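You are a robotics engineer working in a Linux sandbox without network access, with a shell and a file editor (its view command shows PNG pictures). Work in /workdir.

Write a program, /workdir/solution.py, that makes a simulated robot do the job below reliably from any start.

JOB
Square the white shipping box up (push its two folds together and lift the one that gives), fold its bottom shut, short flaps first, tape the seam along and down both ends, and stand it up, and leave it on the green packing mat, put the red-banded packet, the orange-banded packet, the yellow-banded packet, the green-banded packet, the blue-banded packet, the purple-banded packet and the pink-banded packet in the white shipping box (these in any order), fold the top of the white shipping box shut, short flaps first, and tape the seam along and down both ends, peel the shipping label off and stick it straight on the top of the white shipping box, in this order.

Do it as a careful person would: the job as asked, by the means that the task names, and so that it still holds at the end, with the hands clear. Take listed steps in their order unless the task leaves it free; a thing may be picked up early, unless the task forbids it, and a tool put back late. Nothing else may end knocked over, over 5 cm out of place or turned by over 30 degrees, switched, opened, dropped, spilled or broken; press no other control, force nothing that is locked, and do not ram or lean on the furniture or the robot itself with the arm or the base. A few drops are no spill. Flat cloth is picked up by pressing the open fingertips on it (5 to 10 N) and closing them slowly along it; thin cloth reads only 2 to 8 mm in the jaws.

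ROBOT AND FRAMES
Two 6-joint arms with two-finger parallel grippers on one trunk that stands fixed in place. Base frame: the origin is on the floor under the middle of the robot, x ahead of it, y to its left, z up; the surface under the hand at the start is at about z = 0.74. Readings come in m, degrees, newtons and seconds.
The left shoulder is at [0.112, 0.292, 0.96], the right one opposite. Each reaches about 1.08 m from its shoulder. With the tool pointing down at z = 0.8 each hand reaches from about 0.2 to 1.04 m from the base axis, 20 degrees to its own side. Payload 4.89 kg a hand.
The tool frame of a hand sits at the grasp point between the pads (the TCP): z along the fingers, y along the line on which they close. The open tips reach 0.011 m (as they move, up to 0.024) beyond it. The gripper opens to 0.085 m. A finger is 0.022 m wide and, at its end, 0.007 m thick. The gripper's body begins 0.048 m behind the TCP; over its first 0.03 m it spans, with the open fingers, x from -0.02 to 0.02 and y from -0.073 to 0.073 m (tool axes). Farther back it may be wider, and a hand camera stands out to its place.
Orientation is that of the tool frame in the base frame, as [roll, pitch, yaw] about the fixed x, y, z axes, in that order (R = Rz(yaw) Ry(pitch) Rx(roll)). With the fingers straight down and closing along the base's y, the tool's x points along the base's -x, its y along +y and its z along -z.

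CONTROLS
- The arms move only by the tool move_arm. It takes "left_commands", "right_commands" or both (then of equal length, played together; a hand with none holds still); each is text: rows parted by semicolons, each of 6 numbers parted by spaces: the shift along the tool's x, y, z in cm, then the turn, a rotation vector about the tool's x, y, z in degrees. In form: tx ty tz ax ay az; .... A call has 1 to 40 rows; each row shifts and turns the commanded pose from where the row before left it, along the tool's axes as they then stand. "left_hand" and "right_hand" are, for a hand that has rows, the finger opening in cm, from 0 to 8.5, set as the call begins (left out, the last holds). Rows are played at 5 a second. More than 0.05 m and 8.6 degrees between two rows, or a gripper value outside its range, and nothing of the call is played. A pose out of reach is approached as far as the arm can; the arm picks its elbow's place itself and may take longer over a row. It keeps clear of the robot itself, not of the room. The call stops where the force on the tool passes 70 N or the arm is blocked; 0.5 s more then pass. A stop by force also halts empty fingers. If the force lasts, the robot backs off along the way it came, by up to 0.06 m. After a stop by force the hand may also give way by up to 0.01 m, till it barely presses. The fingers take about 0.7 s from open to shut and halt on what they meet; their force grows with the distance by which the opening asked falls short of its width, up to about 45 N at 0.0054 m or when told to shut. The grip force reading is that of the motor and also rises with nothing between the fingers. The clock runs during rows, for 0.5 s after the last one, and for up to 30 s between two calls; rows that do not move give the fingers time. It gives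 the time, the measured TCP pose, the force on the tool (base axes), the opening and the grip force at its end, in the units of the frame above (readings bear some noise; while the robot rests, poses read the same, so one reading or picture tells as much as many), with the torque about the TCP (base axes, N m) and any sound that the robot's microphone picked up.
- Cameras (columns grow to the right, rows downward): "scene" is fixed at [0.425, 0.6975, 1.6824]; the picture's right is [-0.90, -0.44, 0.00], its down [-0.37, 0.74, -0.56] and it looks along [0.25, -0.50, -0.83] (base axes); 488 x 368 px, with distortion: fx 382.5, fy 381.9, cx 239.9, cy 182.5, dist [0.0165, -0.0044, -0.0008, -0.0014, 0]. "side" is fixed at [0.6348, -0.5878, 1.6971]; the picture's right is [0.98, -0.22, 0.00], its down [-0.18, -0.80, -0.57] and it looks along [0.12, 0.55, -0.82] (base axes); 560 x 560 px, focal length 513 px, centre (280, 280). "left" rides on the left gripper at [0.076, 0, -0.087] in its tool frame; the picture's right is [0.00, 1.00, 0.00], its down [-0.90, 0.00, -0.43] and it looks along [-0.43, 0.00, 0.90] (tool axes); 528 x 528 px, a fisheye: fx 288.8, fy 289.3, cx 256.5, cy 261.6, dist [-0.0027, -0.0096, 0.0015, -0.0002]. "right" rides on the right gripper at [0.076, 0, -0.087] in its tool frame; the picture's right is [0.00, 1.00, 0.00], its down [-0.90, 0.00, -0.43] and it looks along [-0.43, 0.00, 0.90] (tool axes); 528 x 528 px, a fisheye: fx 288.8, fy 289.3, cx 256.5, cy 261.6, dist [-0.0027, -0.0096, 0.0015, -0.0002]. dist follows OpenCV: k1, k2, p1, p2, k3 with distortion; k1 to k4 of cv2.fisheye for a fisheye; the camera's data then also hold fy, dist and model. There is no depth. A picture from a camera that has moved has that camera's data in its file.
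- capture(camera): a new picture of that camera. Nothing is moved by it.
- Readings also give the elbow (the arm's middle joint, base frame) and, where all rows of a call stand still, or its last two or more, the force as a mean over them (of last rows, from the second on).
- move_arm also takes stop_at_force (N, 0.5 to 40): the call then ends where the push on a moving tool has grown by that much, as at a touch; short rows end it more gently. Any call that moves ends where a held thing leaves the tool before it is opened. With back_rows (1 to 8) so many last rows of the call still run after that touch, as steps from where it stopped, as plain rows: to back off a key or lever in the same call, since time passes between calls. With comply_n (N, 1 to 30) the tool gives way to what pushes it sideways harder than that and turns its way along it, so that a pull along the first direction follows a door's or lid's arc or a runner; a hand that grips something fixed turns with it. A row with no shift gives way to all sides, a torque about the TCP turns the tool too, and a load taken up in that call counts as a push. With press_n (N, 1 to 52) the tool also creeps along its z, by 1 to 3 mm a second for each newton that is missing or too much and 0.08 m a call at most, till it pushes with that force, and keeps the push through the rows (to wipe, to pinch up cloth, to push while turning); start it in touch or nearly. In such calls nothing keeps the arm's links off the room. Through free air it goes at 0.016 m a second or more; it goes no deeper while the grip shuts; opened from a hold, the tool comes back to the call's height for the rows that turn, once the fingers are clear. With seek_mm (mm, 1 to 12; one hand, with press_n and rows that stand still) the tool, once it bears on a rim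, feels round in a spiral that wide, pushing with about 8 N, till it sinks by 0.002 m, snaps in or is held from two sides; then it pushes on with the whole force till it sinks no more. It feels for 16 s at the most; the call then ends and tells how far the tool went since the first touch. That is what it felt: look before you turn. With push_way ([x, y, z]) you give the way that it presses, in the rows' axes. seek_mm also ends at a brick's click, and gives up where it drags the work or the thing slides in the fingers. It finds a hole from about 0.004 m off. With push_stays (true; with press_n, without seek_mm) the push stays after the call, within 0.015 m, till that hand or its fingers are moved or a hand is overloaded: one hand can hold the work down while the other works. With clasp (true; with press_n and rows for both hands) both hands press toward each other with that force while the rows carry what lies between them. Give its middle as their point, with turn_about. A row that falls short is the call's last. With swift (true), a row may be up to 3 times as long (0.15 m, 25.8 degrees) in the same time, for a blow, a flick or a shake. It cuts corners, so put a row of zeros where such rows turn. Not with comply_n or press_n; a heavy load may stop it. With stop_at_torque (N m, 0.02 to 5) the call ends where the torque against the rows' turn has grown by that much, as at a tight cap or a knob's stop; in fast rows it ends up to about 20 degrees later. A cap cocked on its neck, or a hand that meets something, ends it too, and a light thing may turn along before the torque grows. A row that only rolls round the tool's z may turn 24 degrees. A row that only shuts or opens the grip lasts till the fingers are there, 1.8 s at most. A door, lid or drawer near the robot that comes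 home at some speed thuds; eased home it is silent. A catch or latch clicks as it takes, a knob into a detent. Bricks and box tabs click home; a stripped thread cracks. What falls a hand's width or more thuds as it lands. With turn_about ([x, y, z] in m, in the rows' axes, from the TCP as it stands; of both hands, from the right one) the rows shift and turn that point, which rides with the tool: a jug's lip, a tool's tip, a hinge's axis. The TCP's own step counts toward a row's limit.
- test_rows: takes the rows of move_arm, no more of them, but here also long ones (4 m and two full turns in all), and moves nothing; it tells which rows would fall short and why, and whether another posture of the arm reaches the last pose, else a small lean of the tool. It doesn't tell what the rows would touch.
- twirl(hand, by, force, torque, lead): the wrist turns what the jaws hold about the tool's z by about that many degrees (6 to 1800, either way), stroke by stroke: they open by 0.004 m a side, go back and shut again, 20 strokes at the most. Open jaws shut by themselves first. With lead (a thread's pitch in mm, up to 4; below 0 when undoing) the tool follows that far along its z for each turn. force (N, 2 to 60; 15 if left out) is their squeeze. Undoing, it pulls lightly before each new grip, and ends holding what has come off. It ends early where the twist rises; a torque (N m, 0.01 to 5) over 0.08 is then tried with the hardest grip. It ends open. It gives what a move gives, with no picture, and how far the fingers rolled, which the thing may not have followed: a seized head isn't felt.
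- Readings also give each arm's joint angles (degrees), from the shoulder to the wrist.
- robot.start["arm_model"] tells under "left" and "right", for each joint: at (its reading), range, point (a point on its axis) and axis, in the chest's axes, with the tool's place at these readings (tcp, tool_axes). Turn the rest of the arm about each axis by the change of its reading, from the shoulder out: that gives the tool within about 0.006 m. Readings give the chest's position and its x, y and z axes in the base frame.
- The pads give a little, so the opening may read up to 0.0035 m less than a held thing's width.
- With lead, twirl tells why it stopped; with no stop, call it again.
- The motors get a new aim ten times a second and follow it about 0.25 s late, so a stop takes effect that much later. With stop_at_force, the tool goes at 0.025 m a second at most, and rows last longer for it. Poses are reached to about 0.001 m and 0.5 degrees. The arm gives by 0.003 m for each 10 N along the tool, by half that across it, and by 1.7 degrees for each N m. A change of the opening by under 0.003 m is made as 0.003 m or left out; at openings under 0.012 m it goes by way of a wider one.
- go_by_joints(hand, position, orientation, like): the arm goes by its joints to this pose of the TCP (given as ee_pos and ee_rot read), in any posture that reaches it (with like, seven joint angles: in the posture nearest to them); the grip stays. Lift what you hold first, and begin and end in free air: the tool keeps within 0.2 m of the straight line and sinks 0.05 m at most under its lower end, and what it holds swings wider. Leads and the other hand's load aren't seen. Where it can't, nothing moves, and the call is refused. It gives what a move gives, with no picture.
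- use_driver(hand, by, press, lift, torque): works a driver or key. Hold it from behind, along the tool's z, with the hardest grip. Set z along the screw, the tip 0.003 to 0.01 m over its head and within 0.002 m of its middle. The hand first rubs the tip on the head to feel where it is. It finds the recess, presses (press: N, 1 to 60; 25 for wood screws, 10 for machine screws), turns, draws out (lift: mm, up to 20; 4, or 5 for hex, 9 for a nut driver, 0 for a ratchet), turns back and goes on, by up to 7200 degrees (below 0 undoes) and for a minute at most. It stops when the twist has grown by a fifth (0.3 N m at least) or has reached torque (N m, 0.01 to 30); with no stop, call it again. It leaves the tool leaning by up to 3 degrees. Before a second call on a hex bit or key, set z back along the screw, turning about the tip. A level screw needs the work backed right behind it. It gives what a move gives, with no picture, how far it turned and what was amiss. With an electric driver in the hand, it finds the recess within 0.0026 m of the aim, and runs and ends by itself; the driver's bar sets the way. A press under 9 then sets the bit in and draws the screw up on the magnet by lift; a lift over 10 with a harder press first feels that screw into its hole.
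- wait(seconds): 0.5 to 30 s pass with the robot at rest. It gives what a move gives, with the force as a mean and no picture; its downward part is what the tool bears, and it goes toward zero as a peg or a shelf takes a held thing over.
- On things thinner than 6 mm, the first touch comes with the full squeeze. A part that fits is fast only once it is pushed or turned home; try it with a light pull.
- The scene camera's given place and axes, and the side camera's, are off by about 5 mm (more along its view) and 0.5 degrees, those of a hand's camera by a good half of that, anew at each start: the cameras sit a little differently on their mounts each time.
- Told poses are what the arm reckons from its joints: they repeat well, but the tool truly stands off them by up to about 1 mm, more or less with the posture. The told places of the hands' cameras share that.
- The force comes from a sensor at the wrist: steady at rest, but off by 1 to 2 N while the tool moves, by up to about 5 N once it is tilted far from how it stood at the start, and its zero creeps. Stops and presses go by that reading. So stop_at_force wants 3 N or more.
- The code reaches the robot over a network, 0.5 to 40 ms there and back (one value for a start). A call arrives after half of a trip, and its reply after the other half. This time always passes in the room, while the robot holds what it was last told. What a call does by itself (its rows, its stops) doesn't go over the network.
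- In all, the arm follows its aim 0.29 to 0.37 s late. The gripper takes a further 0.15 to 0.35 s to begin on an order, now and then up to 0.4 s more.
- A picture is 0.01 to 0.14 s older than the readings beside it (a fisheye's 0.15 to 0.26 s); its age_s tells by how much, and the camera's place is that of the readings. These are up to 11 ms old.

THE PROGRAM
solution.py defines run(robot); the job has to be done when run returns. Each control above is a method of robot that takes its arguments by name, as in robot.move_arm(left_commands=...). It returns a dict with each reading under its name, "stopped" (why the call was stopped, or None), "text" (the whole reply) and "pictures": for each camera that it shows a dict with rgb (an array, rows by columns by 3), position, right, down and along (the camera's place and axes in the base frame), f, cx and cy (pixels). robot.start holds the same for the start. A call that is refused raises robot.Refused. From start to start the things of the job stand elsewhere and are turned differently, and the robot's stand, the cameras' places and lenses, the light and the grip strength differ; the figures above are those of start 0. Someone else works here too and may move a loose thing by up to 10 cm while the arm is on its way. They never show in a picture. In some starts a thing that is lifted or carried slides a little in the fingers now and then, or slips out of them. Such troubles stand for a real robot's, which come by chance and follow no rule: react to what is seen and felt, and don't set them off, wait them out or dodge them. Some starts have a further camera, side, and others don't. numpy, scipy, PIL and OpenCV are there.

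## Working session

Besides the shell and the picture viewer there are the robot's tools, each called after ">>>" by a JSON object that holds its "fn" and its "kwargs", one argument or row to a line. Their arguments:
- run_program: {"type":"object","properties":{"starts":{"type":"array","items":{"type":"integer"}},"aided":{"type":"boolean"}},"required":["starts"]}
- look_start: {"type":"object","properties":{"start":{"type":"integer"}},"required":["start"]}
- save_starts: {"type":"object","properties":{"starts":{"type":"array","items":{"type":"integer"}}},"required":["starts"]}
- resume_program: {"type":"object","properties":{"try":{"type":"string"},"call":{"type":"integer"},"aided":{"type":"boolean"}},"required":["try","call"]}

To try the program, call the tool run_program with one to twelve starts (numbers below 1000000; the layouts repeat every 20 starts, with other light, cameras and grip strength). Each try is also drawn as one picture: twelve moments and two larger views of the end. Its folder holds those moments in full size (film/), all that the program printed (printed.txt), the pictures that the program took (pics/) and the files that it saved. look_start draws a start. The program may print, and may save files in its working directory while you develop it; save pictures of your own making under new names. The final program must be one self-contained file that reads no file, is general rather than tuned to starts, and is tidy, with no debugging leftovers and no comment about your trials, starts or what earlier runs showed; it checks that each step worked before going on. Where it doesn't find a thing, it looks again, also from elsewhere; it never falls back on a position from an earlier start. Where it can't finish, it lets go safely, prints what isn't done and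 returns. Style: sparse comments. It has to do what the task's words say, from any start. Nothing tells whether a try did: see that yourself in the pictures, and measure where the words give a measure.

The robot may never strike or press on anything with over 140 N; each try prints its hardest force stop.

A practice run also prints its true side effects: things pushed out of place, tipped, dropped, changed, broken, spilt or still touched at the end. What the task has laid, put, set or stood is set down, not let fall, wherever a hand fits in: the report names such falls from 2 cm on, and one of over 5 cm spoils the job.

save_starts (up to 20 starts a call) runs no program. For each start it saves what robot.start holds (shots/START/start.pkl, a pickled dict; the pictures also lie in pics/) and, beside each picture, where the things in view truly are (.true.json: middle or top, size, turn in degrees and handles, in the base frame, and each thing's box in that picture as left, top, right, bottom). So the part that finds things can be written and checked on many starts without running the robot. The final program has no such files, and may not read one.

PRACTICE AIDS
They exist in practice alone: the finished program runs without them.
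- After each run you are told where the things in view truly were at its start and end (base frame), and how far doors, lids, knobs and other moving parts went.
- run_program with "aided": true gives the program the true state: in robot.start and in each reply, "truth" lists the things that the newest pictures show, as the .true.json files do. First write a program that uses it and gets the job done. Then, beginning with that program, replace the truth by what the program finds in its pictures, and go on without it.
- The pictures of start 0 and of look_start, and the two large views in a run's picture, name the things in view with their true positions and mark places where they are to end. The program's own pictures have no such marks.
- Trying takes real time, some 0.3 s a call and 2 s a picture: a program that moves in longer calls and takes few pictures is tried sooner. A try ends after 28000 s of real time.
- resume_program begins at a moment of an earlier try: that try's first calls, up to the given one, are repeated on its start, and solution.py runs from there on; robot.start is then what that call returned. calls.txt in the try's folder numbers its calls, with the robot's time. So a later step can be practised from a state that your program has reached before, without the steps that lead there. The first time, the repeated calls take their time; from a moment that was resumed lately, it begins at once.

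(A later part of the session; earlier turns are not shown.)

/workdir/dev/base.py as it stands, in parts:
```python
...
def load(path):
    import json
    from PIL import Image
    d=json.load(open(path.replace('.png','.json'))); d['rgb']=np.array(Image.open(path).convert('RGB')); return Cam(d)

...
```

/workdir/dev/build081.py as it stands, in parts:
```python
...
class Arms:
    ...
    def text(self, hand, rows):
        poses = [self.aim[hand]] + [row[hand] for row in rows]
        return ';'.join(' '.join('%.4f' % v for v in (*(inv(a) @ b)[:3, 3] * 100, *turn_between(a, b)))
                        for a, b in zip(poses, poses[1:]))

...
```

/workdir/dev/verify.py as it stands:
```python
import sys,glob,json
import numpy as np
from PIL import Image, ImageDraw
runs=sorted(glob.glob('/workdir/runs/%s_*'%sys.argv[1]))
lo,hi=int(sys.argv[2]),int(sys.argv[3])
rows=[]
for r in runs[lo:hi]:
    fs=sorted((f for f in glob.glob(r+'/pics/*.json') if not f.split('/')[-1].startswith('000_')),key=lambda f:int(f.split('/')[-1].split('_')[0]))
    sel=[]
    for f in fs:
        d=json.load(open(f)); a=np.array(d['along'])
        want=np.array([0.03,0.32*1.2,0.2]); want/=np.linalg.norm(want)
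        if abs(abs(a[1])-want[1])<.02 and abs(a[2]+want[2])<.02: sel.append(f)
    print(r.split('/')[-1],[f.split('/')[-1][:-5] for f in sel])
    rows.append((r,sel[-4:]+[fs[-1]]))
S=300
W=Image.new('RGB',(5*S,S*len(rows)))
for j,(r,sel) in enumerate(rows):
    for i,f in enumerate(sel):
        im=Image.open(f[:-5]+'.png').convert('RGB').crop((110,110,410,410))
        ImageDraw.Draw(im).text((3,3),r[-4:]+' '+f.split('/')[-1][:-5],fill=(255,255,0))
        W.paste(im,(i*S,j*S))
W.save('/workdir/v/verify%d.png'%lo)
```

```bash
cd /workdir && sed -n 1087,1516p solution.py
```

```text
# ---------------------------------------------------------------- packets

PACKET = np.array([0.094, 0.043, 0.02])
PACKET_GRASP = tool([0, 0, 0.028], -Z, X)
FLOOR = 0.007 - LID
# Places in the box (across, along, layer): flat, and out of the way of the short flaps when these are bent in.
SLOTS = ([(x, y, 0) for x in (0.053, -0.056, -0.002) for y in (0.051, -0.051)]
         + [(x, 0, layer) for layer in (1, 2, 3) for x in (0, 0.05, -0.05)])
# Points round the fingers, knuckles and wrist, and on the camera's mount.
HAND = np.array([[np.interp(back, [0, 0.05, 0.1], [0.011, 0.02, 0.044]) * cos(turn),
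                  np.interp(back, [-0.02, 0.05, 0.08, 0.1], [0.038, 0.068, 0.068, 0.044]) * sin(turn), -back]
                 for back in np.arange(-0.02, 0.2, 0.01) for turn in range(0, 360, 30)]
                + list(block((-0.068, 0.096), (-0.016, 0.016), (-0.07, -0.1, -0.13))))
# Departures from the plain grasp, the slightest first: mm along the packet, and degrees about its axes.
DEPARTURES = sorted(product((0, 15, -15, 28, -28), (0, 8, -8, 15, -15), (0, 10, -10), (0, 14, -14)),
                    key=lambda departure: np.abs(departure) @ [0.5, 3, 2, 1])


def packet_grasp(packet, box):
    """A grasp across the packet that is in reach and keeps the hand off the box."""
    beyond = beyond_walls(box, packet[:3, 3])

    def room(P):
        points = np.vstack([apply(P, HAND), apply(P, HAND) + 0.1 * Z])
        return np.min(np.sign(beyond) * beyond_walls(box, points[points[:, 2] < box[2, 3] + OPEN_END]))

    for along, *lean in DEPARTURES if beyond < 0.11 else DEPARTURES[:1]:
        tips = frame([along / 1000, 0, max(0.008, 0.003 + 0.037 * abs(sin(lean[0])))],
                     Rotation.from_euler('xyz', lean, degrees=True).as_matrix())
        options = [packet @ tips @ planar(0, 0, -0.008, turn) @ PACKET_GRASP for turn in (0, 180)]
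        options = [P for P in options if room(P) > 0.005 and in_reach('left', P) and in_reach('left', shifted(P, 0.1 * Z))]
        if options:
            return max(options, key=lambda P: 5000 * min(room(P), 0.04) - abs(roll_of('left', P)))
    return None


def hook_behind(packet, by):
    """A way to draw the packet, and the steepest pose in reach that has the fingers behind it."""
    for lean, aside, turn in product(range(24, 55, 3), (0, 12, -12, 24, -24), (0, 10, -10)):
        way = rot(Z, aside) @ unit(by)
        z = -sin(lean) * way - cos(lean) * Z
        depth = abs(way @ packet[:3, :3]) @ PACKET / 2 + 0.013 + 0.0003 * lean
        hook = touching(packet[:3, 3] - depth * way + 0.008 * Z, Z, z, rot(z, turn) @ Z)
        if in_reach('left', hook) and in_reach('left', shifted(hook, 0.15 * way)):
            return way, hook
    raise Trouble('a packet lies out of reach')


def drag_packet(arms, packet, by):
    """For a packet that can't be grasped where it lies."""
    way, hook = hook_behind(packet, by)
    arms.travel({'left': hook @ frame(-0.07 * Z)}, grip=0.022)
    if not arms.lower({'left': hook}, 8):
        raise Trouble('the fingers found no room behind a packet')
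    arms.go('left', shifted(hook, min(0.15, by @ way) * way), step=0.005, touch=20)
    arms.go('left', [shifted(arms.aim['left'], -0.01 * way), shifted(arms.aim['left'], 0.08 * Z)], step=0.015)


def grip_packet(arms, grasp):
    """The fingers stop higher if the packet lies on another, and shut farther if it stands on its side."""
    arms.go('left', shifted(grasp, 0.1 * Z))
    if not arms.lower({'left': grasp}, 10):
        if arms.aim['left'][2, 3] > grasp[2, 3] + PACKET[2]:
            raise Trouble('the hand met something above a packet')
        arms.shift(['left'], 0.004 * Z)
    arms.grip('left', 0.032)
    if arms.opening('left') < 0.036:
        arms.grip('left', 0.012)
    if not 0.016 < arms.opening('left') < 0.051:
        arms.grip('left', 0.061)
        raise Trouble('the fingers missed a packet')


def put_packet_back(arms, grasp):
    arms.travel({'left': shifted(grasp, 0.03 * Z)}, step=0.025, carrying=True)
    arms.go('left', grasp, step=0.003, touch=6)
    arms.grip('left', 0.061)
    arms.shift(['left'], 0.08 * Z)


def stow_packet(arms, box, slots, hold, confirm):
    """Use up the first of the slots that proves free, and return the way out. Beside a wall the hand leans inward;
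    a packet that lands on its neighbour is first tried a little farther out."""
    def sinks_to(goal, layer):
        arms.lower({'left': shifted(goal, (0.024 + layer * PACKET[2]) * Z)}, 15, still=2, carrying=True)
        arms.lower({'left': shifted(goal, 0.001 * Z)}, 5, step=0.002, carrying=True)
        return layer or arms.aim['left'][2, 3] < goal[2, 3] + 0.008

    for x, y, layer in slots:
        laid = planar(x, y, FLOOR, -90 if y >= 0 else 90)
        lean = 18 if x > 0.02 else -25 if x < -0.02 else 0
        edge = frame(laid[:3, 3] - np.sign(lean) * PACKET[1] / 2 * X)
        down = box @ edge @ frame(R=rot(Y, -lean)) @ inv(edge) @ laid @ hold
        level = box @ shifted(laid, [-x, -0.2 * y, 0.05 + layer * PACKET[2]]) @ hold
        over = raised('left', level, CLEAR)
        arms.travel({'left': over}, step=0.025, carrying=True)
        confirm()
        if not arms.lower({'left': level}, 15, carrying=True):
            raise Trouble('the packet met something on its way into the box')
        if any(sinks_to(shifted(down, np.sign(y) * out * box[:3, 1]), layer) for out in (0, 0.007, 0.014)):
            if not arms.holds('left'):
                raise Trouble('the packet slipped out of the fingers')
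            arms.grip('left', max(0.05, arms.opening('left') + 0.007))
            slots.remove((x, y, layer))
            return [arms.aim['left'] @ frame(-0.025 * Z), level, over]
        arms.go('left', [shifted(arms.aim['left'], 0.02 * Z), level], step=0.02, carrying=True)
    raise Trouble('there is no room left in the box')

# ---------------------------------------------------------------- the label

LABEL_SPOT = planar(0.033, 0, LID, 90)


def pinch(label, x, height, pitch):
    """The right hand's pose for holding the label's near end by its faces."""
    return label @ fingertips([x, 0, height], [cos(pitch), 0, -sin(pitch)], Y)


def reach_for_label(arms, label):
    arms.travel({'right': pinch(label, -0.11, 0.12, 22)}, grip=0.022)


def peel_label(arms, label):
    arms.go('right', pinch(label, -0.076, 0.007, 22), step=0.025, still=2, slack=0.015)
    if not arms.lower({'right': pinch(label, -0.046, 0.004, 22)}, 5):
        arms.go('right', [pinch(label, -0.076, 0.008, 22), pinch(label, -0.11, 0.12, 22)], step=0.02)
        raise Trouble('the fingers ran into the label feeder')
    arms.grip('right', 0)
    arms.go('right', [pinch(label, -0.045, 0.025, 22), pinch(label, -0.035, 0.07, 26), pinch(label, -0.03, 0.15, 35)],
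            step=0.006)


def dab(arms, label, x, y=0.0):
    def finger(height):
        return touching(apply(label, [x, y, height]), Z, label[:3, :3] @ [-sin(20), 0, -cos(20)], -X)

    hold_down(arms, finger(0.012), finger(0), 0, 8)


def lay_label(arms, spot):
    """Lay the far end down first, pin it with the left hand, let go and press the rest on."""
    def held(height):
        return pinch(spot, 0.06 - np.sqrt(0.105 ** 2 - height ** 2), height, 35)

    arms.fly({'right': [shifted(held(0.085), 0.04 * Z), held(0.085)]}, step=0.02)
    arms.go('right', [held(height) for height in (0.07, 0.055, 0.04, 0.028, 0.017)], step=0.005, still=2)
    arms.travel({'left': fingertips(apply(spot, [0.06, 0, 0.08]), spot[:3, :3] @ [-sin(20), 0, -cos(20)], -X)}, grip=0)
    for x in (0.048, 0.024, 0):
        dab(arms, spot, x)
        if x:
            arms.shift(['left'], 0.012 * Z)
    arms.grip('right', 0.018)
    arms.go('right', [pinch(spot, -0.09, 0.017, 35), pinch(spot, -0.14, 0.1, 35)], step=0.006)
    for x in (-0.024, -0.048):
        arms.shift(['left'], 0.025 * Z)
        dab(arms, spot, x)
    arms.shift(['left'], 0.1 * Z)


# ---------------------------------------------------------------- the job

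PACKING_PLACE, OUT_OF_THE_WAY = (-0.06, 0.02), (-0.09, -0.025)


class Job:
    def __init__(self, robot):
        self.arms = Arms(robot)
        self.eyes = Eyes(self.arms)
        self.shape, self.box = FLAT, None
        self.doubted = None
        self.gun_home = None
        self.packing_place = PACKING_PLACE

    def attempt(self, action, *arguments):
        """False, with the hands drawn back, if the action ran into trouble."""
        try:
            action(*arguments)
            return True
        except Trouble as trouble:
            print('Setback:', trouble)
            self.arms.back_off()
            return False

    def spot(self, shape, dx, dy, yaw=0):
        return placed(shape, self.eyes.mat[0, 3] + dx, self.eyes.mat[1, 3] + dy, yaw)

    def locate(self, *options):
        self.shape, self.box = self.eyes.find_box([*options, (self.shape, self.box)])

    def confirm(self, hands=SIDE):
        """A last look before the hands go down. A doubt that a full look has settled doesn't count again."""
        settled = self.doubted is not None and gap(self.doubted, self.box)[0] < 0.006
        if not settled and not self.eyes.box_is_at(self.shape, self.box, hands):
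            self.doubted = self.box
            raise Trouble('the box has moved')
        self.doubted = None

    def bring(self, dx, dy, yaw=0, distance=0.02, turn=5):
        """Have the box at that place on the mat."""
        goal = self.spot(self.shape, dx, dy, yaw)
        for _ in range(5):
            if np.all(np.less(gap(self.box, goal), (distance, turn))):
                return
            if self.attempt(drag_flat if self.shape is FLAT else carry, self.arms, self.box, goal, self.confirm):
                self.box = goal
            self.locate()
        raise Trouble('the box could not be brought into place')

    def advance(self, place, action, shape, goal=None):
        """Act on the box at that place until it is seen in the new shape."""
        for _ in range(4):
            self.bring(*place)
            self.attempt(action)
            self.locate((shape, self.box if goal is None else goal))
            if self.shape is shape:
                return
        raise Trouble('the box did not come into shape')

    def roll_over(self, shape, dx, dy):
        goal = self.spot(shape, dx, dy)
        self.advance((dx, dy, 0, 0.11, 15), lambda: carry(self.arms, self.box, goal, self.confirm, self.shape), shape, goal)

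    def toward_middle(self, depth):
        return np.clip(-self.eyes.mat[1, 3], -0.01 if depth == LID else -0.04, 0.04)

    def bring_askew(self, less=0):
        """To the place for the long flaps and the tape, where the arms clear each other and the leaflet."""
        x, y = self.eyes.mat[:2, 3]
        dx, dy = -0.07 - 0.15 * max(0, x - 0.75), np.clip(-y, -0.07, 0.04)
        self.bring(dx, dy, 44 - 62 * (x + dx - 0.75) + 100 * (y + dy) - less, 0.015, 3.3)

    def square(self):
        self.eyes.find_mat()
        self.box = self.spot(FLAT, 0, 0)
        self.locate()
        tube = lying(OPEN_END)
        self.advance((-0.06, -0.005, 0, 0.012, 4), lambda: square_up(self.arms, self.box, self.confirm),
                     tube, self.spot(tube, -0.06, 0.088))
        self.roll_over(standing(OPEN_END, 0, 0), -0.06, self.toward_middle(OPEN_END))

    def fold(self, depth, bend):
        half_shut, creased = standing(depth, 88, 0), standing(depth, 90, 50)
        for _ in range(3):
            self.advance((-0.06, self.toward_middle(depth), 0, 0.045, 10),
                         lambda: fold_short_flaps(self.arms, self.box, bend, self.confirm), half_shut)
            self.bring_askew(0 if depth == LID else 3)
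            self.attempt(fold_long_flaps, self.arms, self.box, self.confirm)
            self.locate((creased, self.box))
            if self.shape is creased:
                return
        raise Trouble('the long flaps do not close')

    def take_gun(self):
        found = self.eyes.find_gun(self.eyes.gun_in)
        reach_for_gun(self.arms, found)
        gun = self.eyes.gun_below()
        if gun is None or gap(gun, found)[0] > 0.03:
            raise Trouble('the tape gun has moved')
        if not grip_gun(self.arms, gun):
            aside = np.clip(self.eyes.mat[1, 3] - 0.32 - gun[1, 3], -0.03, 0.03) * Y
            slide_gun(self.arms, gun, shifted(gun, aside) if self.gun_home is None else self.gun_home)
            raise Trouble('there was no room to grip the tape gun')
        if self.gun_home is None:
            self.gun_home = gun
        self.eyes.calibrate_on_gun()
        lift_gun(self.arms, gun)

    def recover_gun(self):
        """The dropped gun is rolled on by a quarter turn, if it needs that and the hold allows it, or laid in its place."""
        def rolled(yaw, roll):
            return self.eyes.mat @ planar(-0.095, -0.29, GUN_HEIGHT, yaw) @ frame(R=rot(X, roll))

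        self.arms.set_down('right')
        handle, hub_up = self.eyes.find_gun(self.eyes.handle_in)
        hold = pick_gun_up(self.arms, handle)
        on_edge, from_behind = self.arms.opening('right') > 0.027, hold[0, 2] > 0.5
        if on_edge:
            set_gun_down(self.arms, rolled(0, 45) @ hold)
        elif from_behind and not hub_up:
            set_gun_down(self.arms, rolled(-27, 80) @ hold)
        else:
            set_gun_down(self.arms, self.gun_home @ hold)
            if hub_up:
                self.gun_home = None

    def return_gun(self, insist=True):
        """Unless insisted on, a gun that is beyond recovery doesn't hold up the other steps."""
        if self.gun_home is not None and self.arms.holds('right'):
            self.attempt(self.arms.rest, ['left'])
            if self.attempt(put_gun_back, self.arms, self.gun_home):
                self.gun_home = None
        for _ in range(6):
            if self.gun_home is not None:
                self.attempt(self.recover_gun)
        if self.gun_home is not None and (insist or self.arms.holds('right')):
            raise Trouble('the tape gun could not be put back')

    def tape(self, depth):
        shut = standing(depth, 90, 90)
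        for _ in range(4):
            self.bring_askew()
            if self.attempt(self.take_gun):
                self.attempt(tape_seam, self.arms, self.box, self.eyes.hold_on_gun, lambda: self.confirm(['left']))
            self.return_gun(insist=False)
            self.locate((shut, self.box))
            if self.shape is shut:
                self.bring(*((-0.04, 0) if depth == LID else (-0.07, 0.02)))
                if self.eyes.tape_is_whole(self.box):
                    return
        raise Trouble('the tape does not cover the seam and both ends')

    def stand_up(self):
        self.roll_over(lying(LID), -0.055, 0.03)
        self.roll_over(standing(LID, 0, 0), -0.06, 0.025)

    def reach_for_packet(self, name, packet):
        """Hover over the packet and return its pose as seen from there."""
        for _ in range(3):
            grasp = packet_grasp(packet, self.box)
            if grasp is None:
                return packet
            self.arms.travel({'left': shifted(grasp, 0.1 * Z)}, grip=0.061)
            expected, packet = packet, self.eyes.packet_below(name, packet, self.box)
            if packet is None:
                break
            if gap(packet, expected)[0] < 0.025:
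                return packet
        raise Trouble('the %s-banded packet has moved' % name)

    def make_room(self, packet, lengthwise):
        """For a packet that can't be grasped: move the box away from it, or draw it into the open."""
        way = apply(self.eyes.mat, [-0.04, 0.39, 0]) - packet[:3, 3]
        if beyond_walls(self.box, packet[:3, 3]) < 0.11 and self.packing_place != OUT_OF_THE_WAY:
            self.packing_place = OUT_OF_THE_WAY
        elif lengthwise:
            drag_packet(self.arms, packet, 0.09 * np.sign((way + 0.1 * X) @ packet[:3, 0]) * packet[:3, 0])
        else:
            drag_packet(self.arms, packet, way)

    def pack_one(self, name, packet, slots, waiting, stubborn):
        if not stubborn:
            packet = self.reach_for_packet(name, packet)
        grasp = packet_grasp(packet, self.box)
        if grasp is None or stubborn:
            if beyond_walls(self.box, packet[:3, 3]) < 0:
                return waiting.discard(name)
            return self.make_room(packet, lengthwise=grasp is not None)
        grip_packet(self.arms, grasp)
        hold = PACKET_GRASP @ frame(-apply(inv(grasp), packet[:3, 3])[0] * X)
        try:
            way_out = stow_packet(self.arms, self.box, slots, hold, lambda: self.confirm(['right']))
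        except Trouble:
            self.arms.wait(1)
            if self.arms.holds('left'):
                put_packet_back(self.arms, grasp)
            raise
        waiting.discard(name)
        return self.arms.go('left', way_out, step=0.025)

    def pack(self):
        """A packet that has slipped into the box is laid in its place first; one that gives trouble waits for the others."""
        def rank(name):
            return beyond_walls(self.box, packets[name][:3, 3]) > 0, tries[name], packets[name][0, 3]

        slots, waiting, packets, tries = list(SLOTS), set(BANDS), {}, dict.fromkeys(BANDS, 0)
        while True:
            self.bring(*self.packing_place, 0, 0.03, 8)
            self.eyes.turn_to(self.box[:3, 3] + 0.08 * Z, 0.34, 0.34, hands=['right'])
            packets = packets or self.eyes.find_packets(waiting, self.box)
            if not packets and not waiting:
                return
            name = min(packets, key=rank, default=None)
            if name is None or tries[name] == 8:
                raise Trouble('not in the box: the packets banded ' + ', '.join(sorted(waiting | set(packets))))
            tries[name] += 1
            if not self.attempt(self.pack_one, name, packets.pop(name), slots, waiting, tries[name] in (4, 6)):
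                packets = {}
            if not packets:
                self.locate()

    def stick_label(self):
        for _ in range(2):
            label = self.eyes.find_label()
            reach_for_label(self.arms, label)
            if self.eyes.label_is_at(label):
                break
        peel_label(self.arms, label)
        seen = self.eyes.find_box([(self.shape, self.box)], ['left'])[1]
        if np.any(np.greater(gap(seen, self.box), (0.01, 4))):
            self.box = seen
        self.arms.rest(['left'])
        lay_label(self.arms, self.box @ LABEL_SPOT)

    def label(self):
        for _ in range(3):
            self.bring(-0.04, 0)
            self.attempt(self.stick_label)
            self.locate()
            if self.eyes.label_is_on(self.box @ LABEL_SPOT):
                return self.bring(-0.04, 0, 0, 0.045, 30)
        raise Trouble('the label is not on the box')

    def steps(self):
        return [('square the box up', self.square),
                ('fold its bottom shut', lambda: self.fold(OPEN_END, 147)),
                ('tape its bottom', lambda: self.tape(OPEN_END)),
                ('stand it up', self.stand_up),
                ('put the packets in', self.pack),
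                ('fold its top shut', lambda: self.fold(LID, 144)),
                ('tape its top', lambda: self.tape(LID)),
                ('stick the label on', self.label),
                ('have the tape gun back in its place', self.return_gun)]

    def retire(self):
        self.arms.back_off()
        for hand in SIDE:
            self.arms.set_down(hand)
        self.arms.rest(grip=0.085)


def run(robot):
    job = Job(robot)
    steps = job.steps()
    try:
        while steps:
            steps[0][1]()
            steps.pop(0)
    except (Trouble, robot.Refused) as trouble:
        print('Given up: %s. Not done: %s.' % (trouble, ', '.join(name for name, _ in steps)))
    job.attempt(job.retire)
```

```bash
cd /workdir && python3 dev/verify.py 082 0 5 && python3 dev/verify.py 082 5 10 && head -5 runs/082_start7113/calls.txt | cut -c1-400
```

```text
082_start7110 ['227_left', '228_right', '506_left', '507_right']
082_start7111 ['231_left', '232_right', '537_left', '538_right']
082_start7112 ['245_left', '246_right', '521_left', '522_right']
082_start7113 ['281_left', '282_right', '544_left', '545_right']
082_start7114 ['223_left', '224_right', '507_left', '508_right']
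082_start7115 ['207_left', '208_right', '490_left', '491_right']
082_start7116 ['229_left', '230_right', '514_left', '515_right']
082_start7117 ['219_left', '220_right', '489_left', '490_right']
082_start7118 ['240_left', '241_right', '511_left', '512_right']
082_start7119 ['214_left', '215_right', '501_left', '502_right']
1 4.0 s move_arm
2 4.0 s capture
3 4.2 s capture
4 6.5 s move_arm
5 6.5 s capture
```

View /workdir/v/verify0.png

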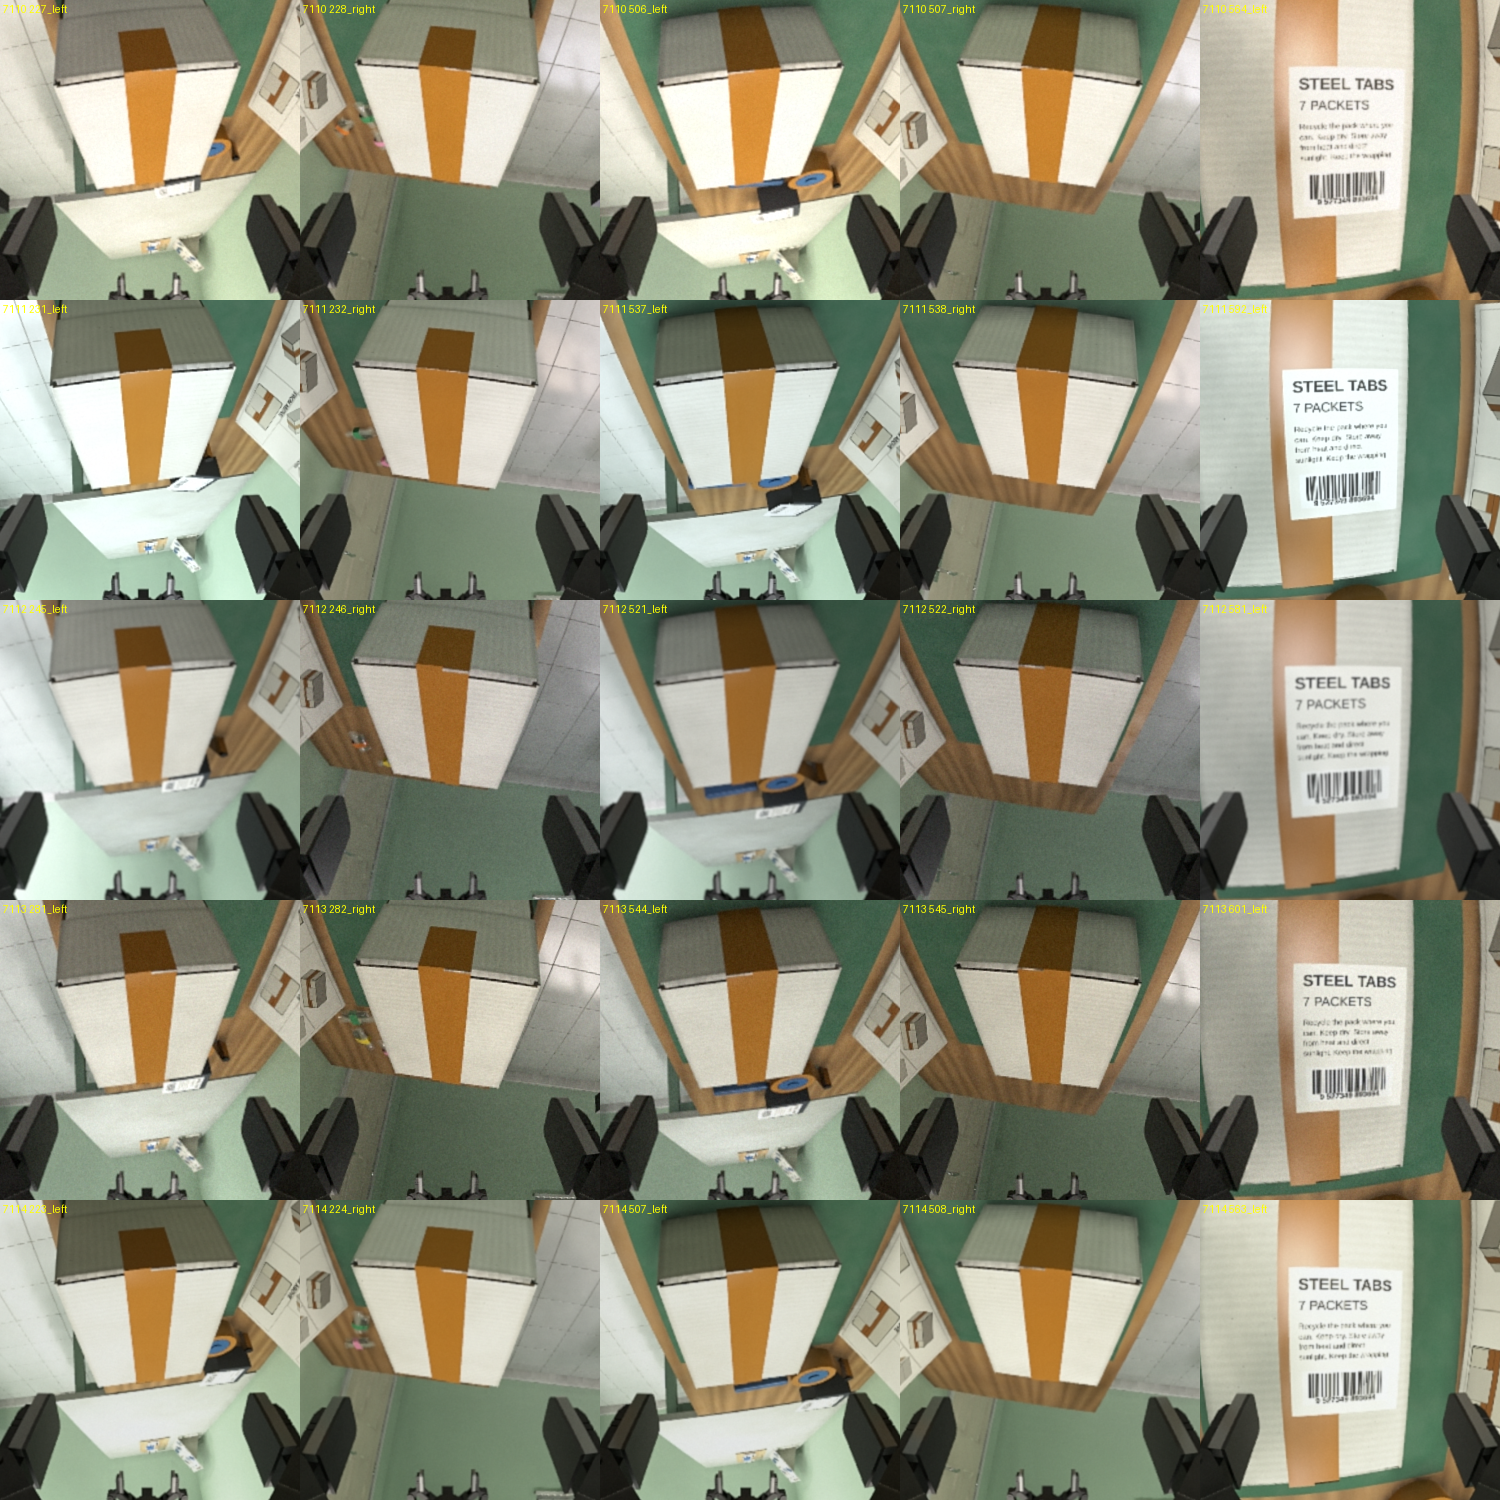

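View /workdir/v/verify5.png

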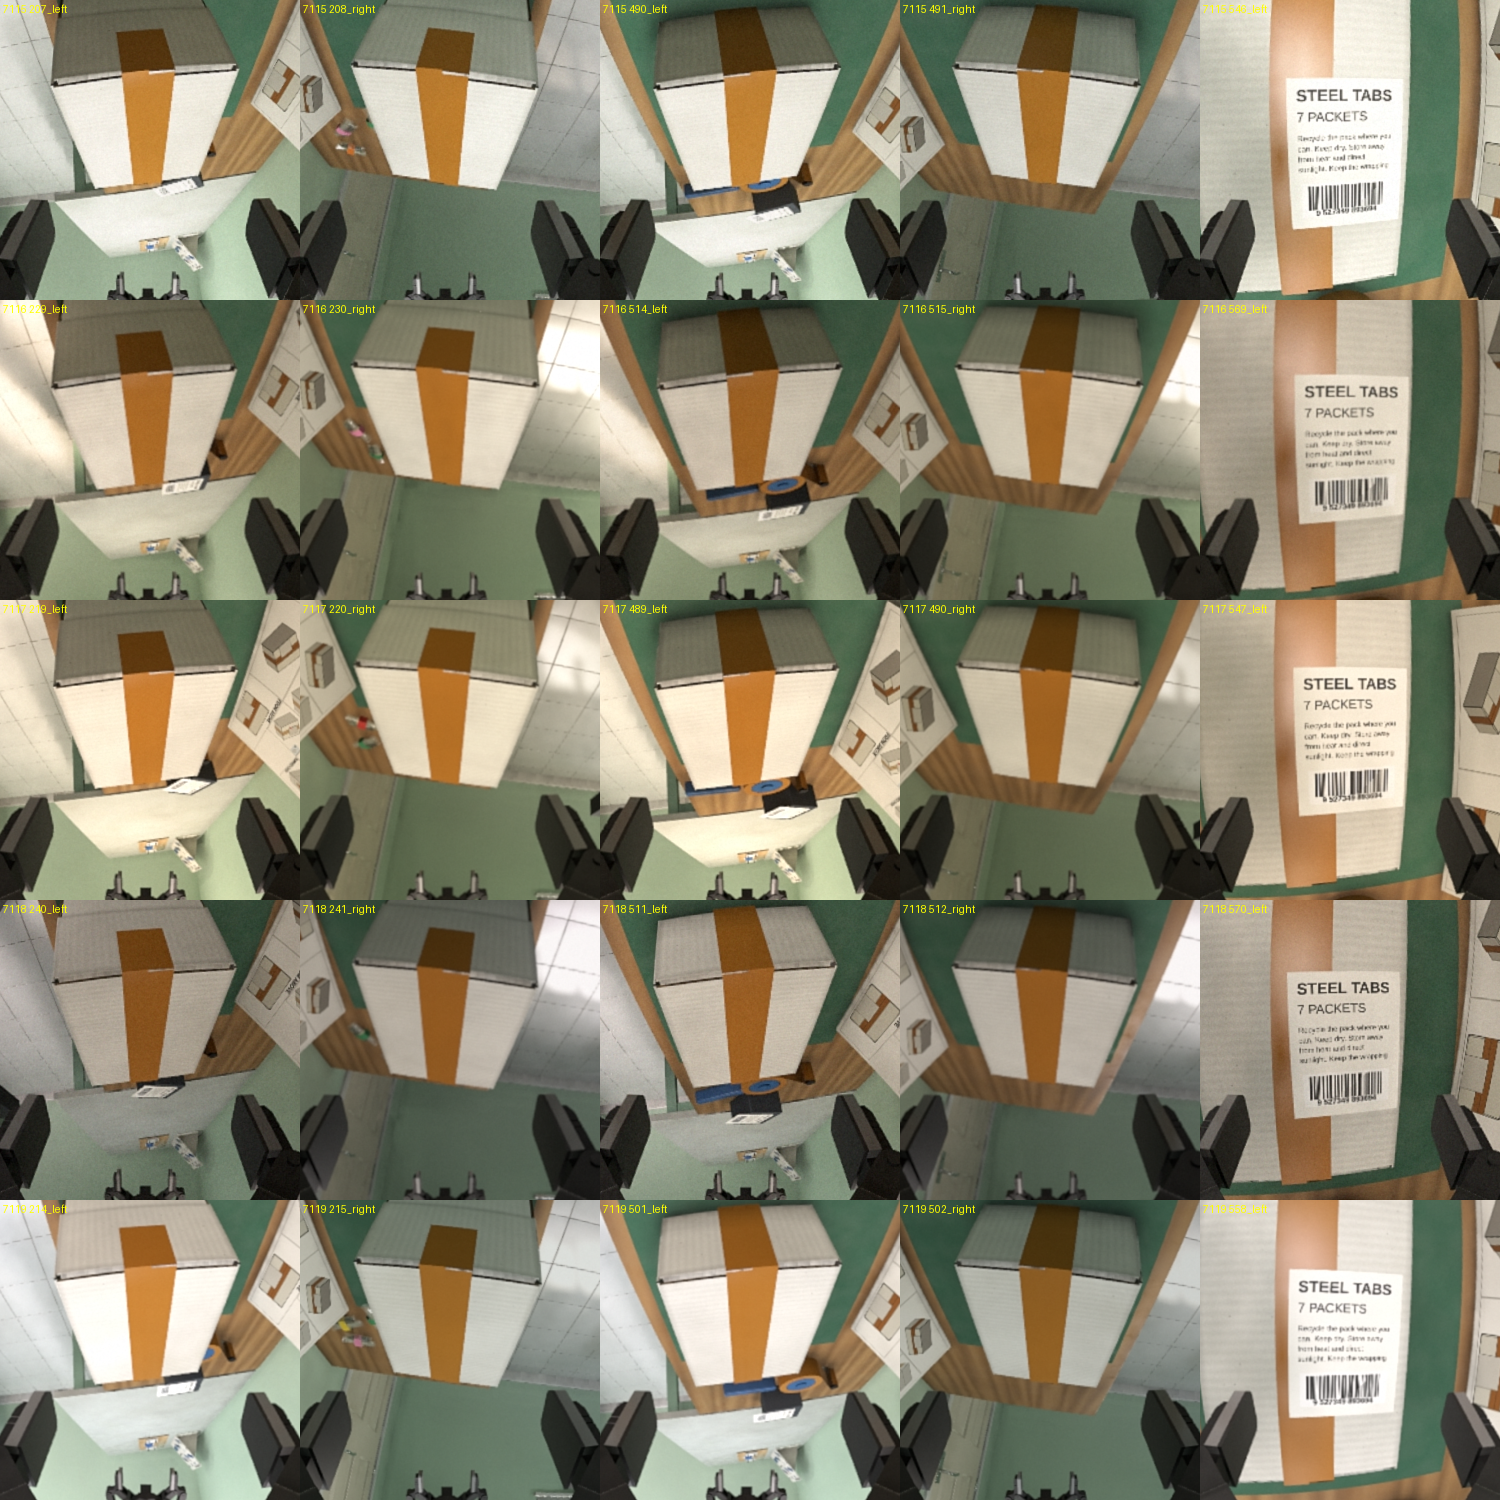

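View /workdir/runs/082_start7113/film.png

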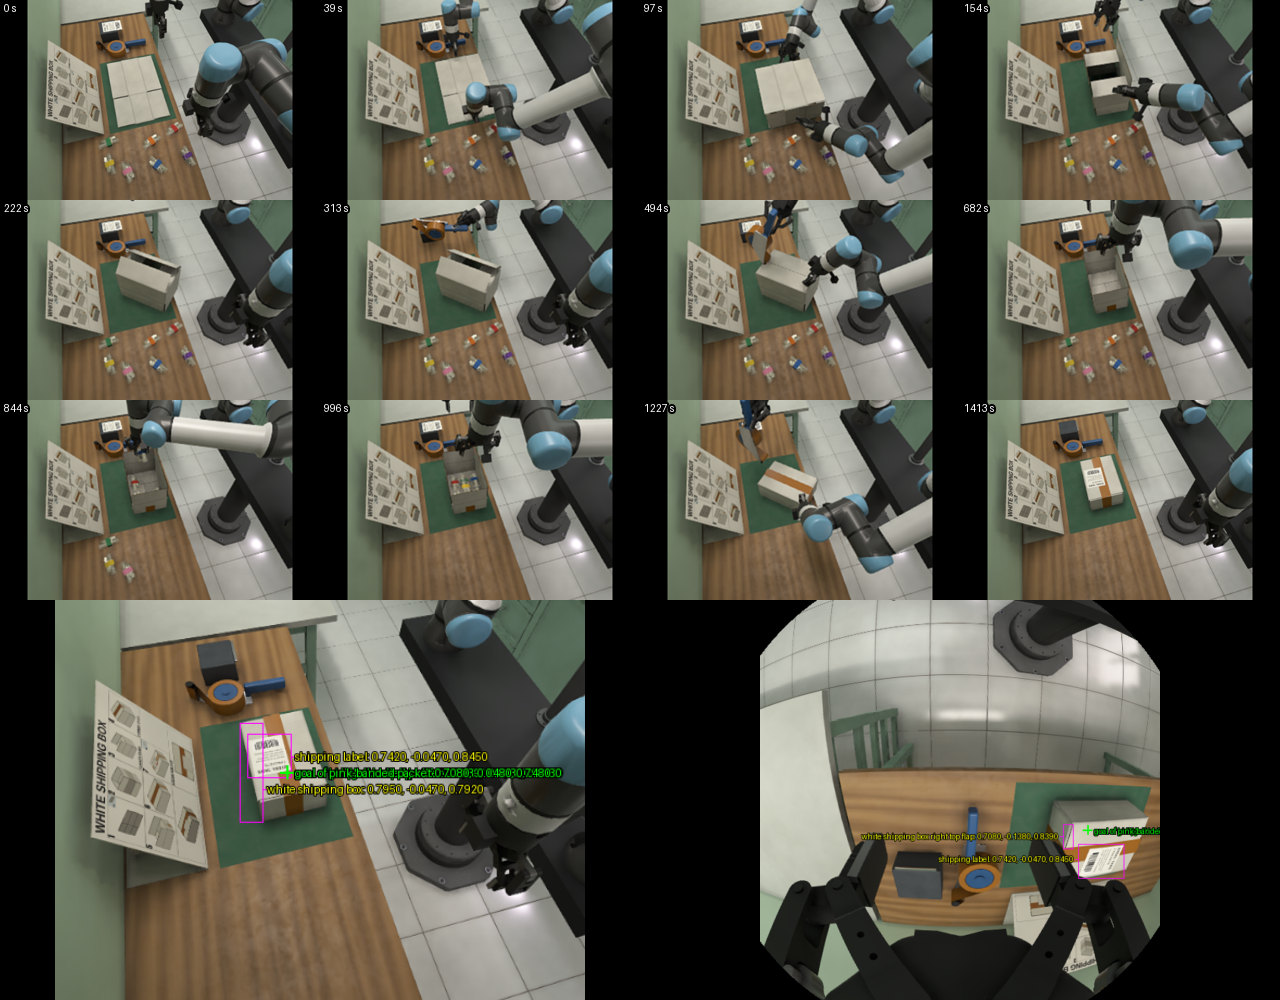

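```bash
cd /workdir && for s in 7111 7113; do echo == $s; grep -vE "^[0-9]+ [0-9.]+ s (move_arm|capture|wait|test_rows|go_by_joints)$" runs/082_start$s/calls.txt | cut -c1-220 | grep -viE "push on|grown|touch" | head -20; done
python3 - <<'E'
import glob,json
import numpy as np
for s,lo,hi in (('7113',140,260),('7111',280,440),('7110',370,410),('7113',410,450)):
    print('==',s)
    for f in sorted(glob.glob(f'/workdir/runs/082_start{s}/pics/*.json')):
        n=int(f.split('/')[-1].split('_')[0])
        if lo<=n<=hi:
            d=json.load(open(f)); print(f.split('/')[-1][:-5],np.round(d['position'],2),end='; ')
    print()
E
```

```text
== 7111
== 7113
== 7113
143_right [ 0.72 -0.4   1.14]; 157_right [ 0.72 -0.4   1.14]; 169_right [ 0.72 -0.4   1.14]; 181_left [0.64 0.21 1.22]; 182_right [ 0.64 -0.23  1.22]; 184_left [0.64 0.21 1.27]; 185_right [ 0.64 -0.23  1.27]; 189_right [ 0.72 -0.4   1.14]; 192_right [ 0.74 -0.38  1.  ]; 197_right [ 0.75 -0.38  0.88]; 202_left [0.51 0.13 1.12]; 207_right [ 0.8  -0.28  1.09]; 220_right [ 0.82 -0.32  1.02]; 243_right [0.46 0.   1.14]; 
== 7111
284_right [ 0.66 -0.31  1.21]; 292_left [0.68 0.38 0.95]; 298_right [ 0.66 -0.31  1.21]; 307_left [0.72 0.56 0.95]; 312_right [ 0.66 -0.31  1.21]; 321_left [0.78 0.39 0.96]; 326_right [ 0.66 -0.31  1.21]; 336_left [0.82 0.45 0.95]; 341_right [ 0.66 -0.31  1.21]; 350_left [0.86 0.31 0.96]; 355_right [ 0.66 -0.31  1.21]; 364_left [0.66 0.25 1.22]; 365_right [ 0.66 -0.19  1.22]; 368_left [0.72 0.39 1.18]; 370_left [0.68 0.34 1.02]; 371_right [ 0.71 -0.28  1.03]; 379_left [0.66 0.25 1.22]; 380_right [ 0.66 -0.19  1.22]; 382_left [0.64 0.34 0.97]; 383_right [ 0.66 -0.28  0.97]; 390_left [0.64 0.22 1.22]; 391_right [ 0.64 -0.22  1.22]; 393_left [0.83 0.21 1.05]; 394_right [ 0.53 -0.21  1.05]; 403_left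 [0.65 0.22 1.21]; 404_right [ 0.65 -0.22  1.21]; 407_right [ 0.72 -0.35  1.14]; 410_right [ 0.72 -0.29  1.  ]; 415_right [ 0.72 -0.29  0.88]; 419_right [ 0.72 -0.35  1.14]; 430_left [0.65 0.22 1.19]; 431_right [ 0.65 -0.22  1.19]; 433_left [0.65 0.22 1.21]; 434_right [ 0.65 -0.22  1.21]; 437_right [ 0.72 -0.35  1.14]; 440_right [ 0.72 -0.29  1.  ]; 
== 7110
370_left [0.67 0.39 1.18]; 372_left [0.65 0.34 1.02]; 373_right [ 0.64 -0.28  1.02]; 380_left [0.62 0.25 1.22]; 381_right [ 0.62 -0.19  1.22]; 384_left [0.61 0.34 0.97]; 385_right [ 0.6  -0.28  0.97]; 392_left [0.6  0.22 1.22]; 393_right [ 0.6  -0.22  1.22]; 395_left [0.77 0.22 1.04]; 396_right [ 0.49 -0.22  1.04]; 405_left [0.6  0.22 1.21]; 406_right [ 0.6  -0.22  1.21]; 409_right [ 0.67 -0.35  1.14]; 
== 7113
418_left [0.66 0.2  1.22]; 419_right [ 0.66 -0.24  1.22]; 422_left [0.72 0.34 1.18]; 424_left [0.71 0.29 1.02]; 425_right [ 0.68 -0.33  1.02]; 432_left [0.66 0.2  1.22]; 433_right [ 0.66 -0.24  1.22]; 435_left [0.66 0.3  0.97]; 436_right [ 0.64 -0.33  0.97]; 445_left [0.65 0.21 1.22]; 446_right [ 0.65 -0.23  1.22]; 448_left [0.83 0.2  1.05]; 449_right [ 0.53 -0.21  1.05]; 
```

View /workdir/runs/082_start7111/film.png

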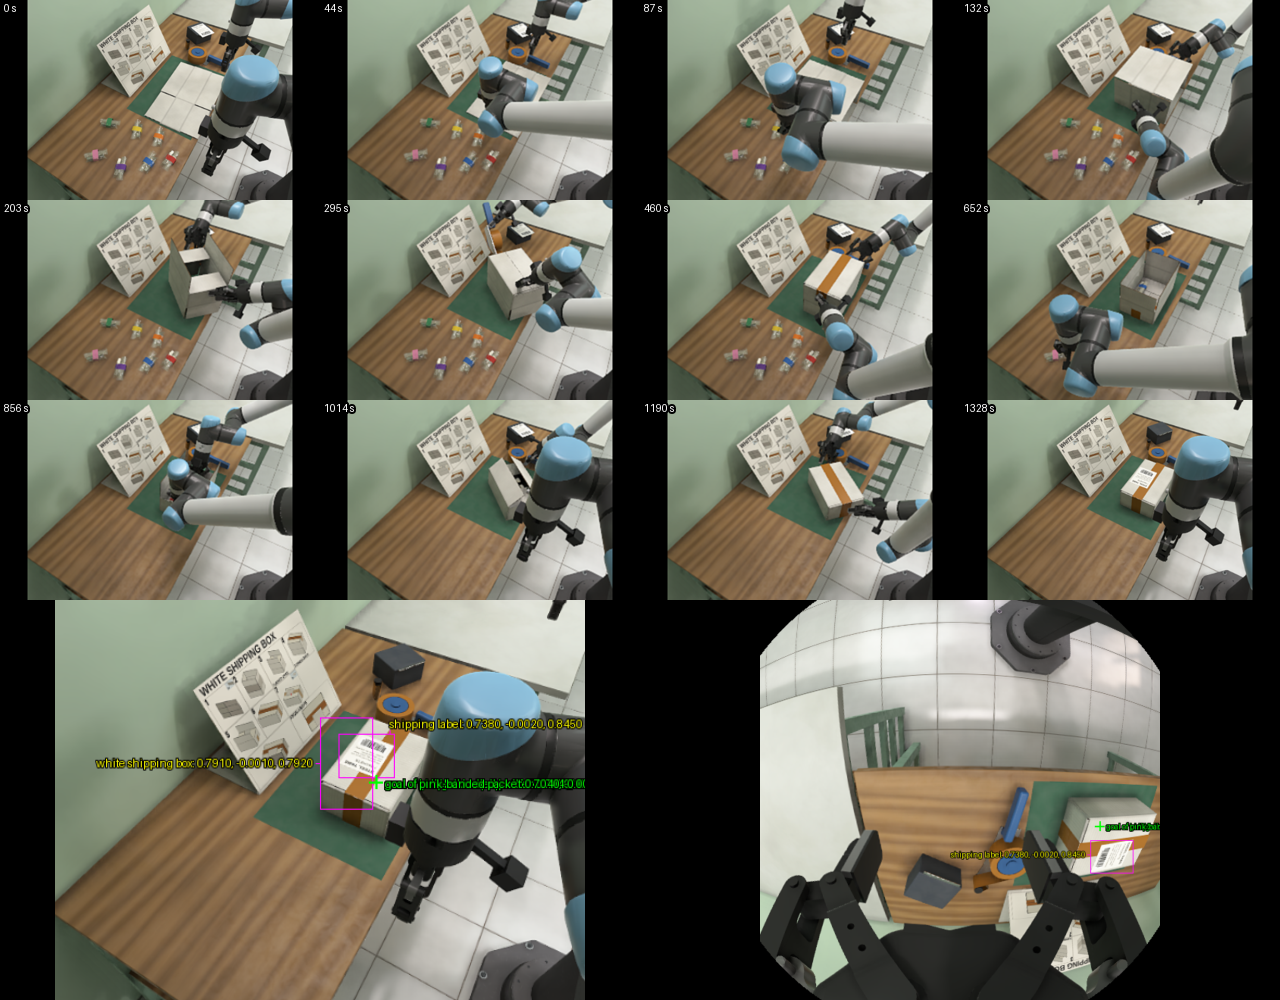

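```bash
cd /workdir && python3 - <<'E'
import glob,json
import numpy as np
from PIL import Image, ImageDraw
def last_confirm(s,hi):
    out=[]
    for f in sorted(glob.glob(f'runs/082_start{s}/pics/*_right.png')):
        n=int(f.split('/')[-1].split('_')[0])
        if n<hi: out.append(f.split('/')[-1][:-4])
    return out[-1]
a=last_confirm('7110',370); b='%03d_left'%(int(a[:3])-1)
items=[('7111','407_right'),('7111','419_right'),('7113','143_right'),('7113','157_right'),('7110',a),('7110',b),('7113','418_left'),('7113','419_right')]
S=400
W=Image.new('RGB',(4*S,2*S))
for i,(s,n) in enumerate(items):
    im=Image.open(f'runs/082_start{s}/pics/{n}.png').convert('RGB')
    im=(im.crop((64,64,464,464)) if i<4 else im.crop((164,150,364,350))).resize((S,S),Image.LANCZOS)
    ImageDraw.Draw(im).text((3,3),s+' '+n,fill=(255,0,0))
    W.paste(im,(i%4*S,i//4*S))
W.save('v/check082.png')
E
```

```text
(no output)
```

View /workdir/v/check082.png

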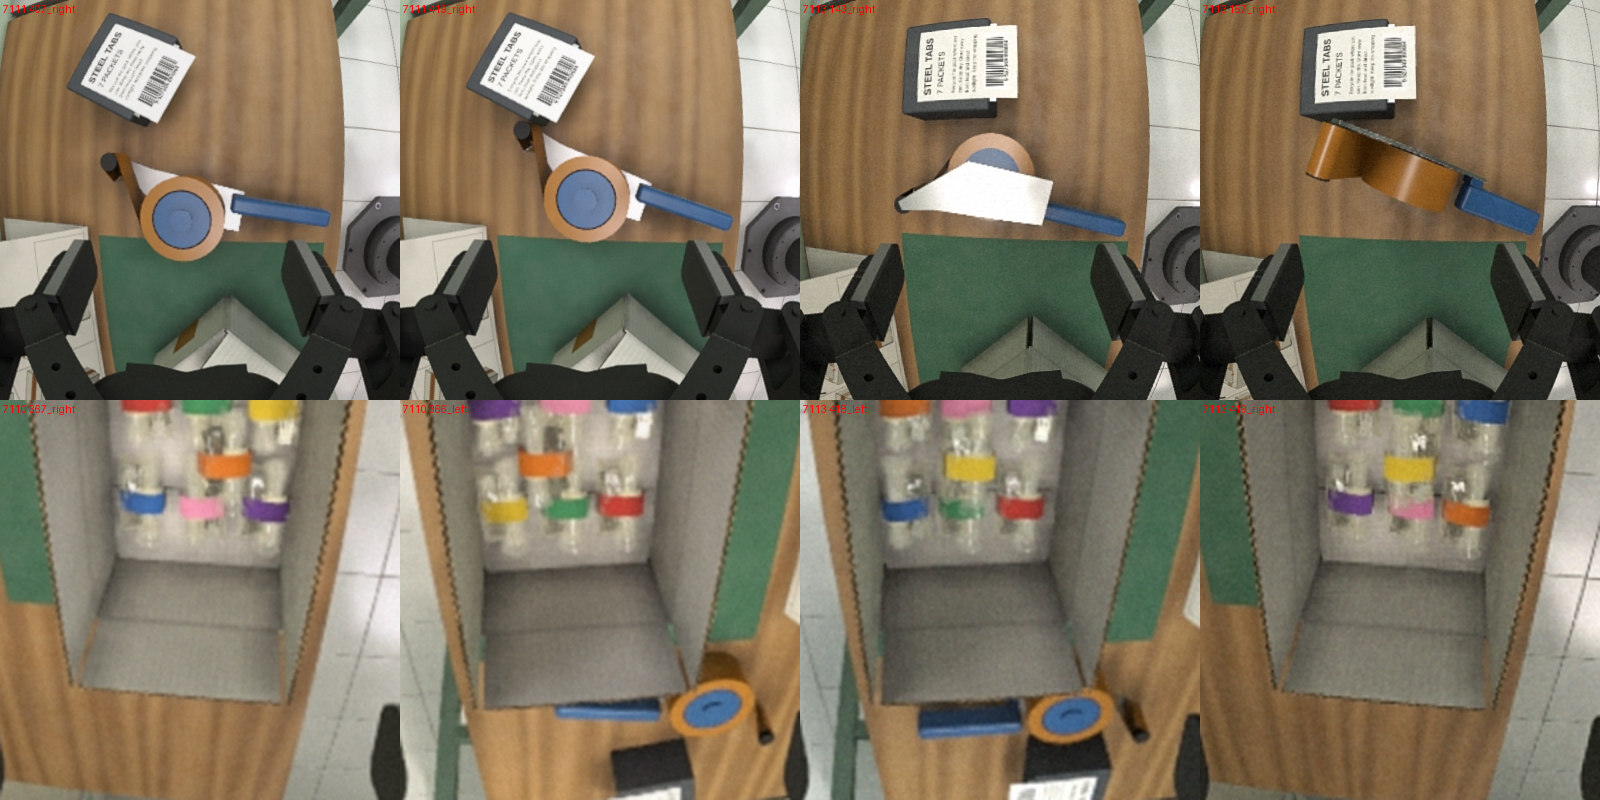

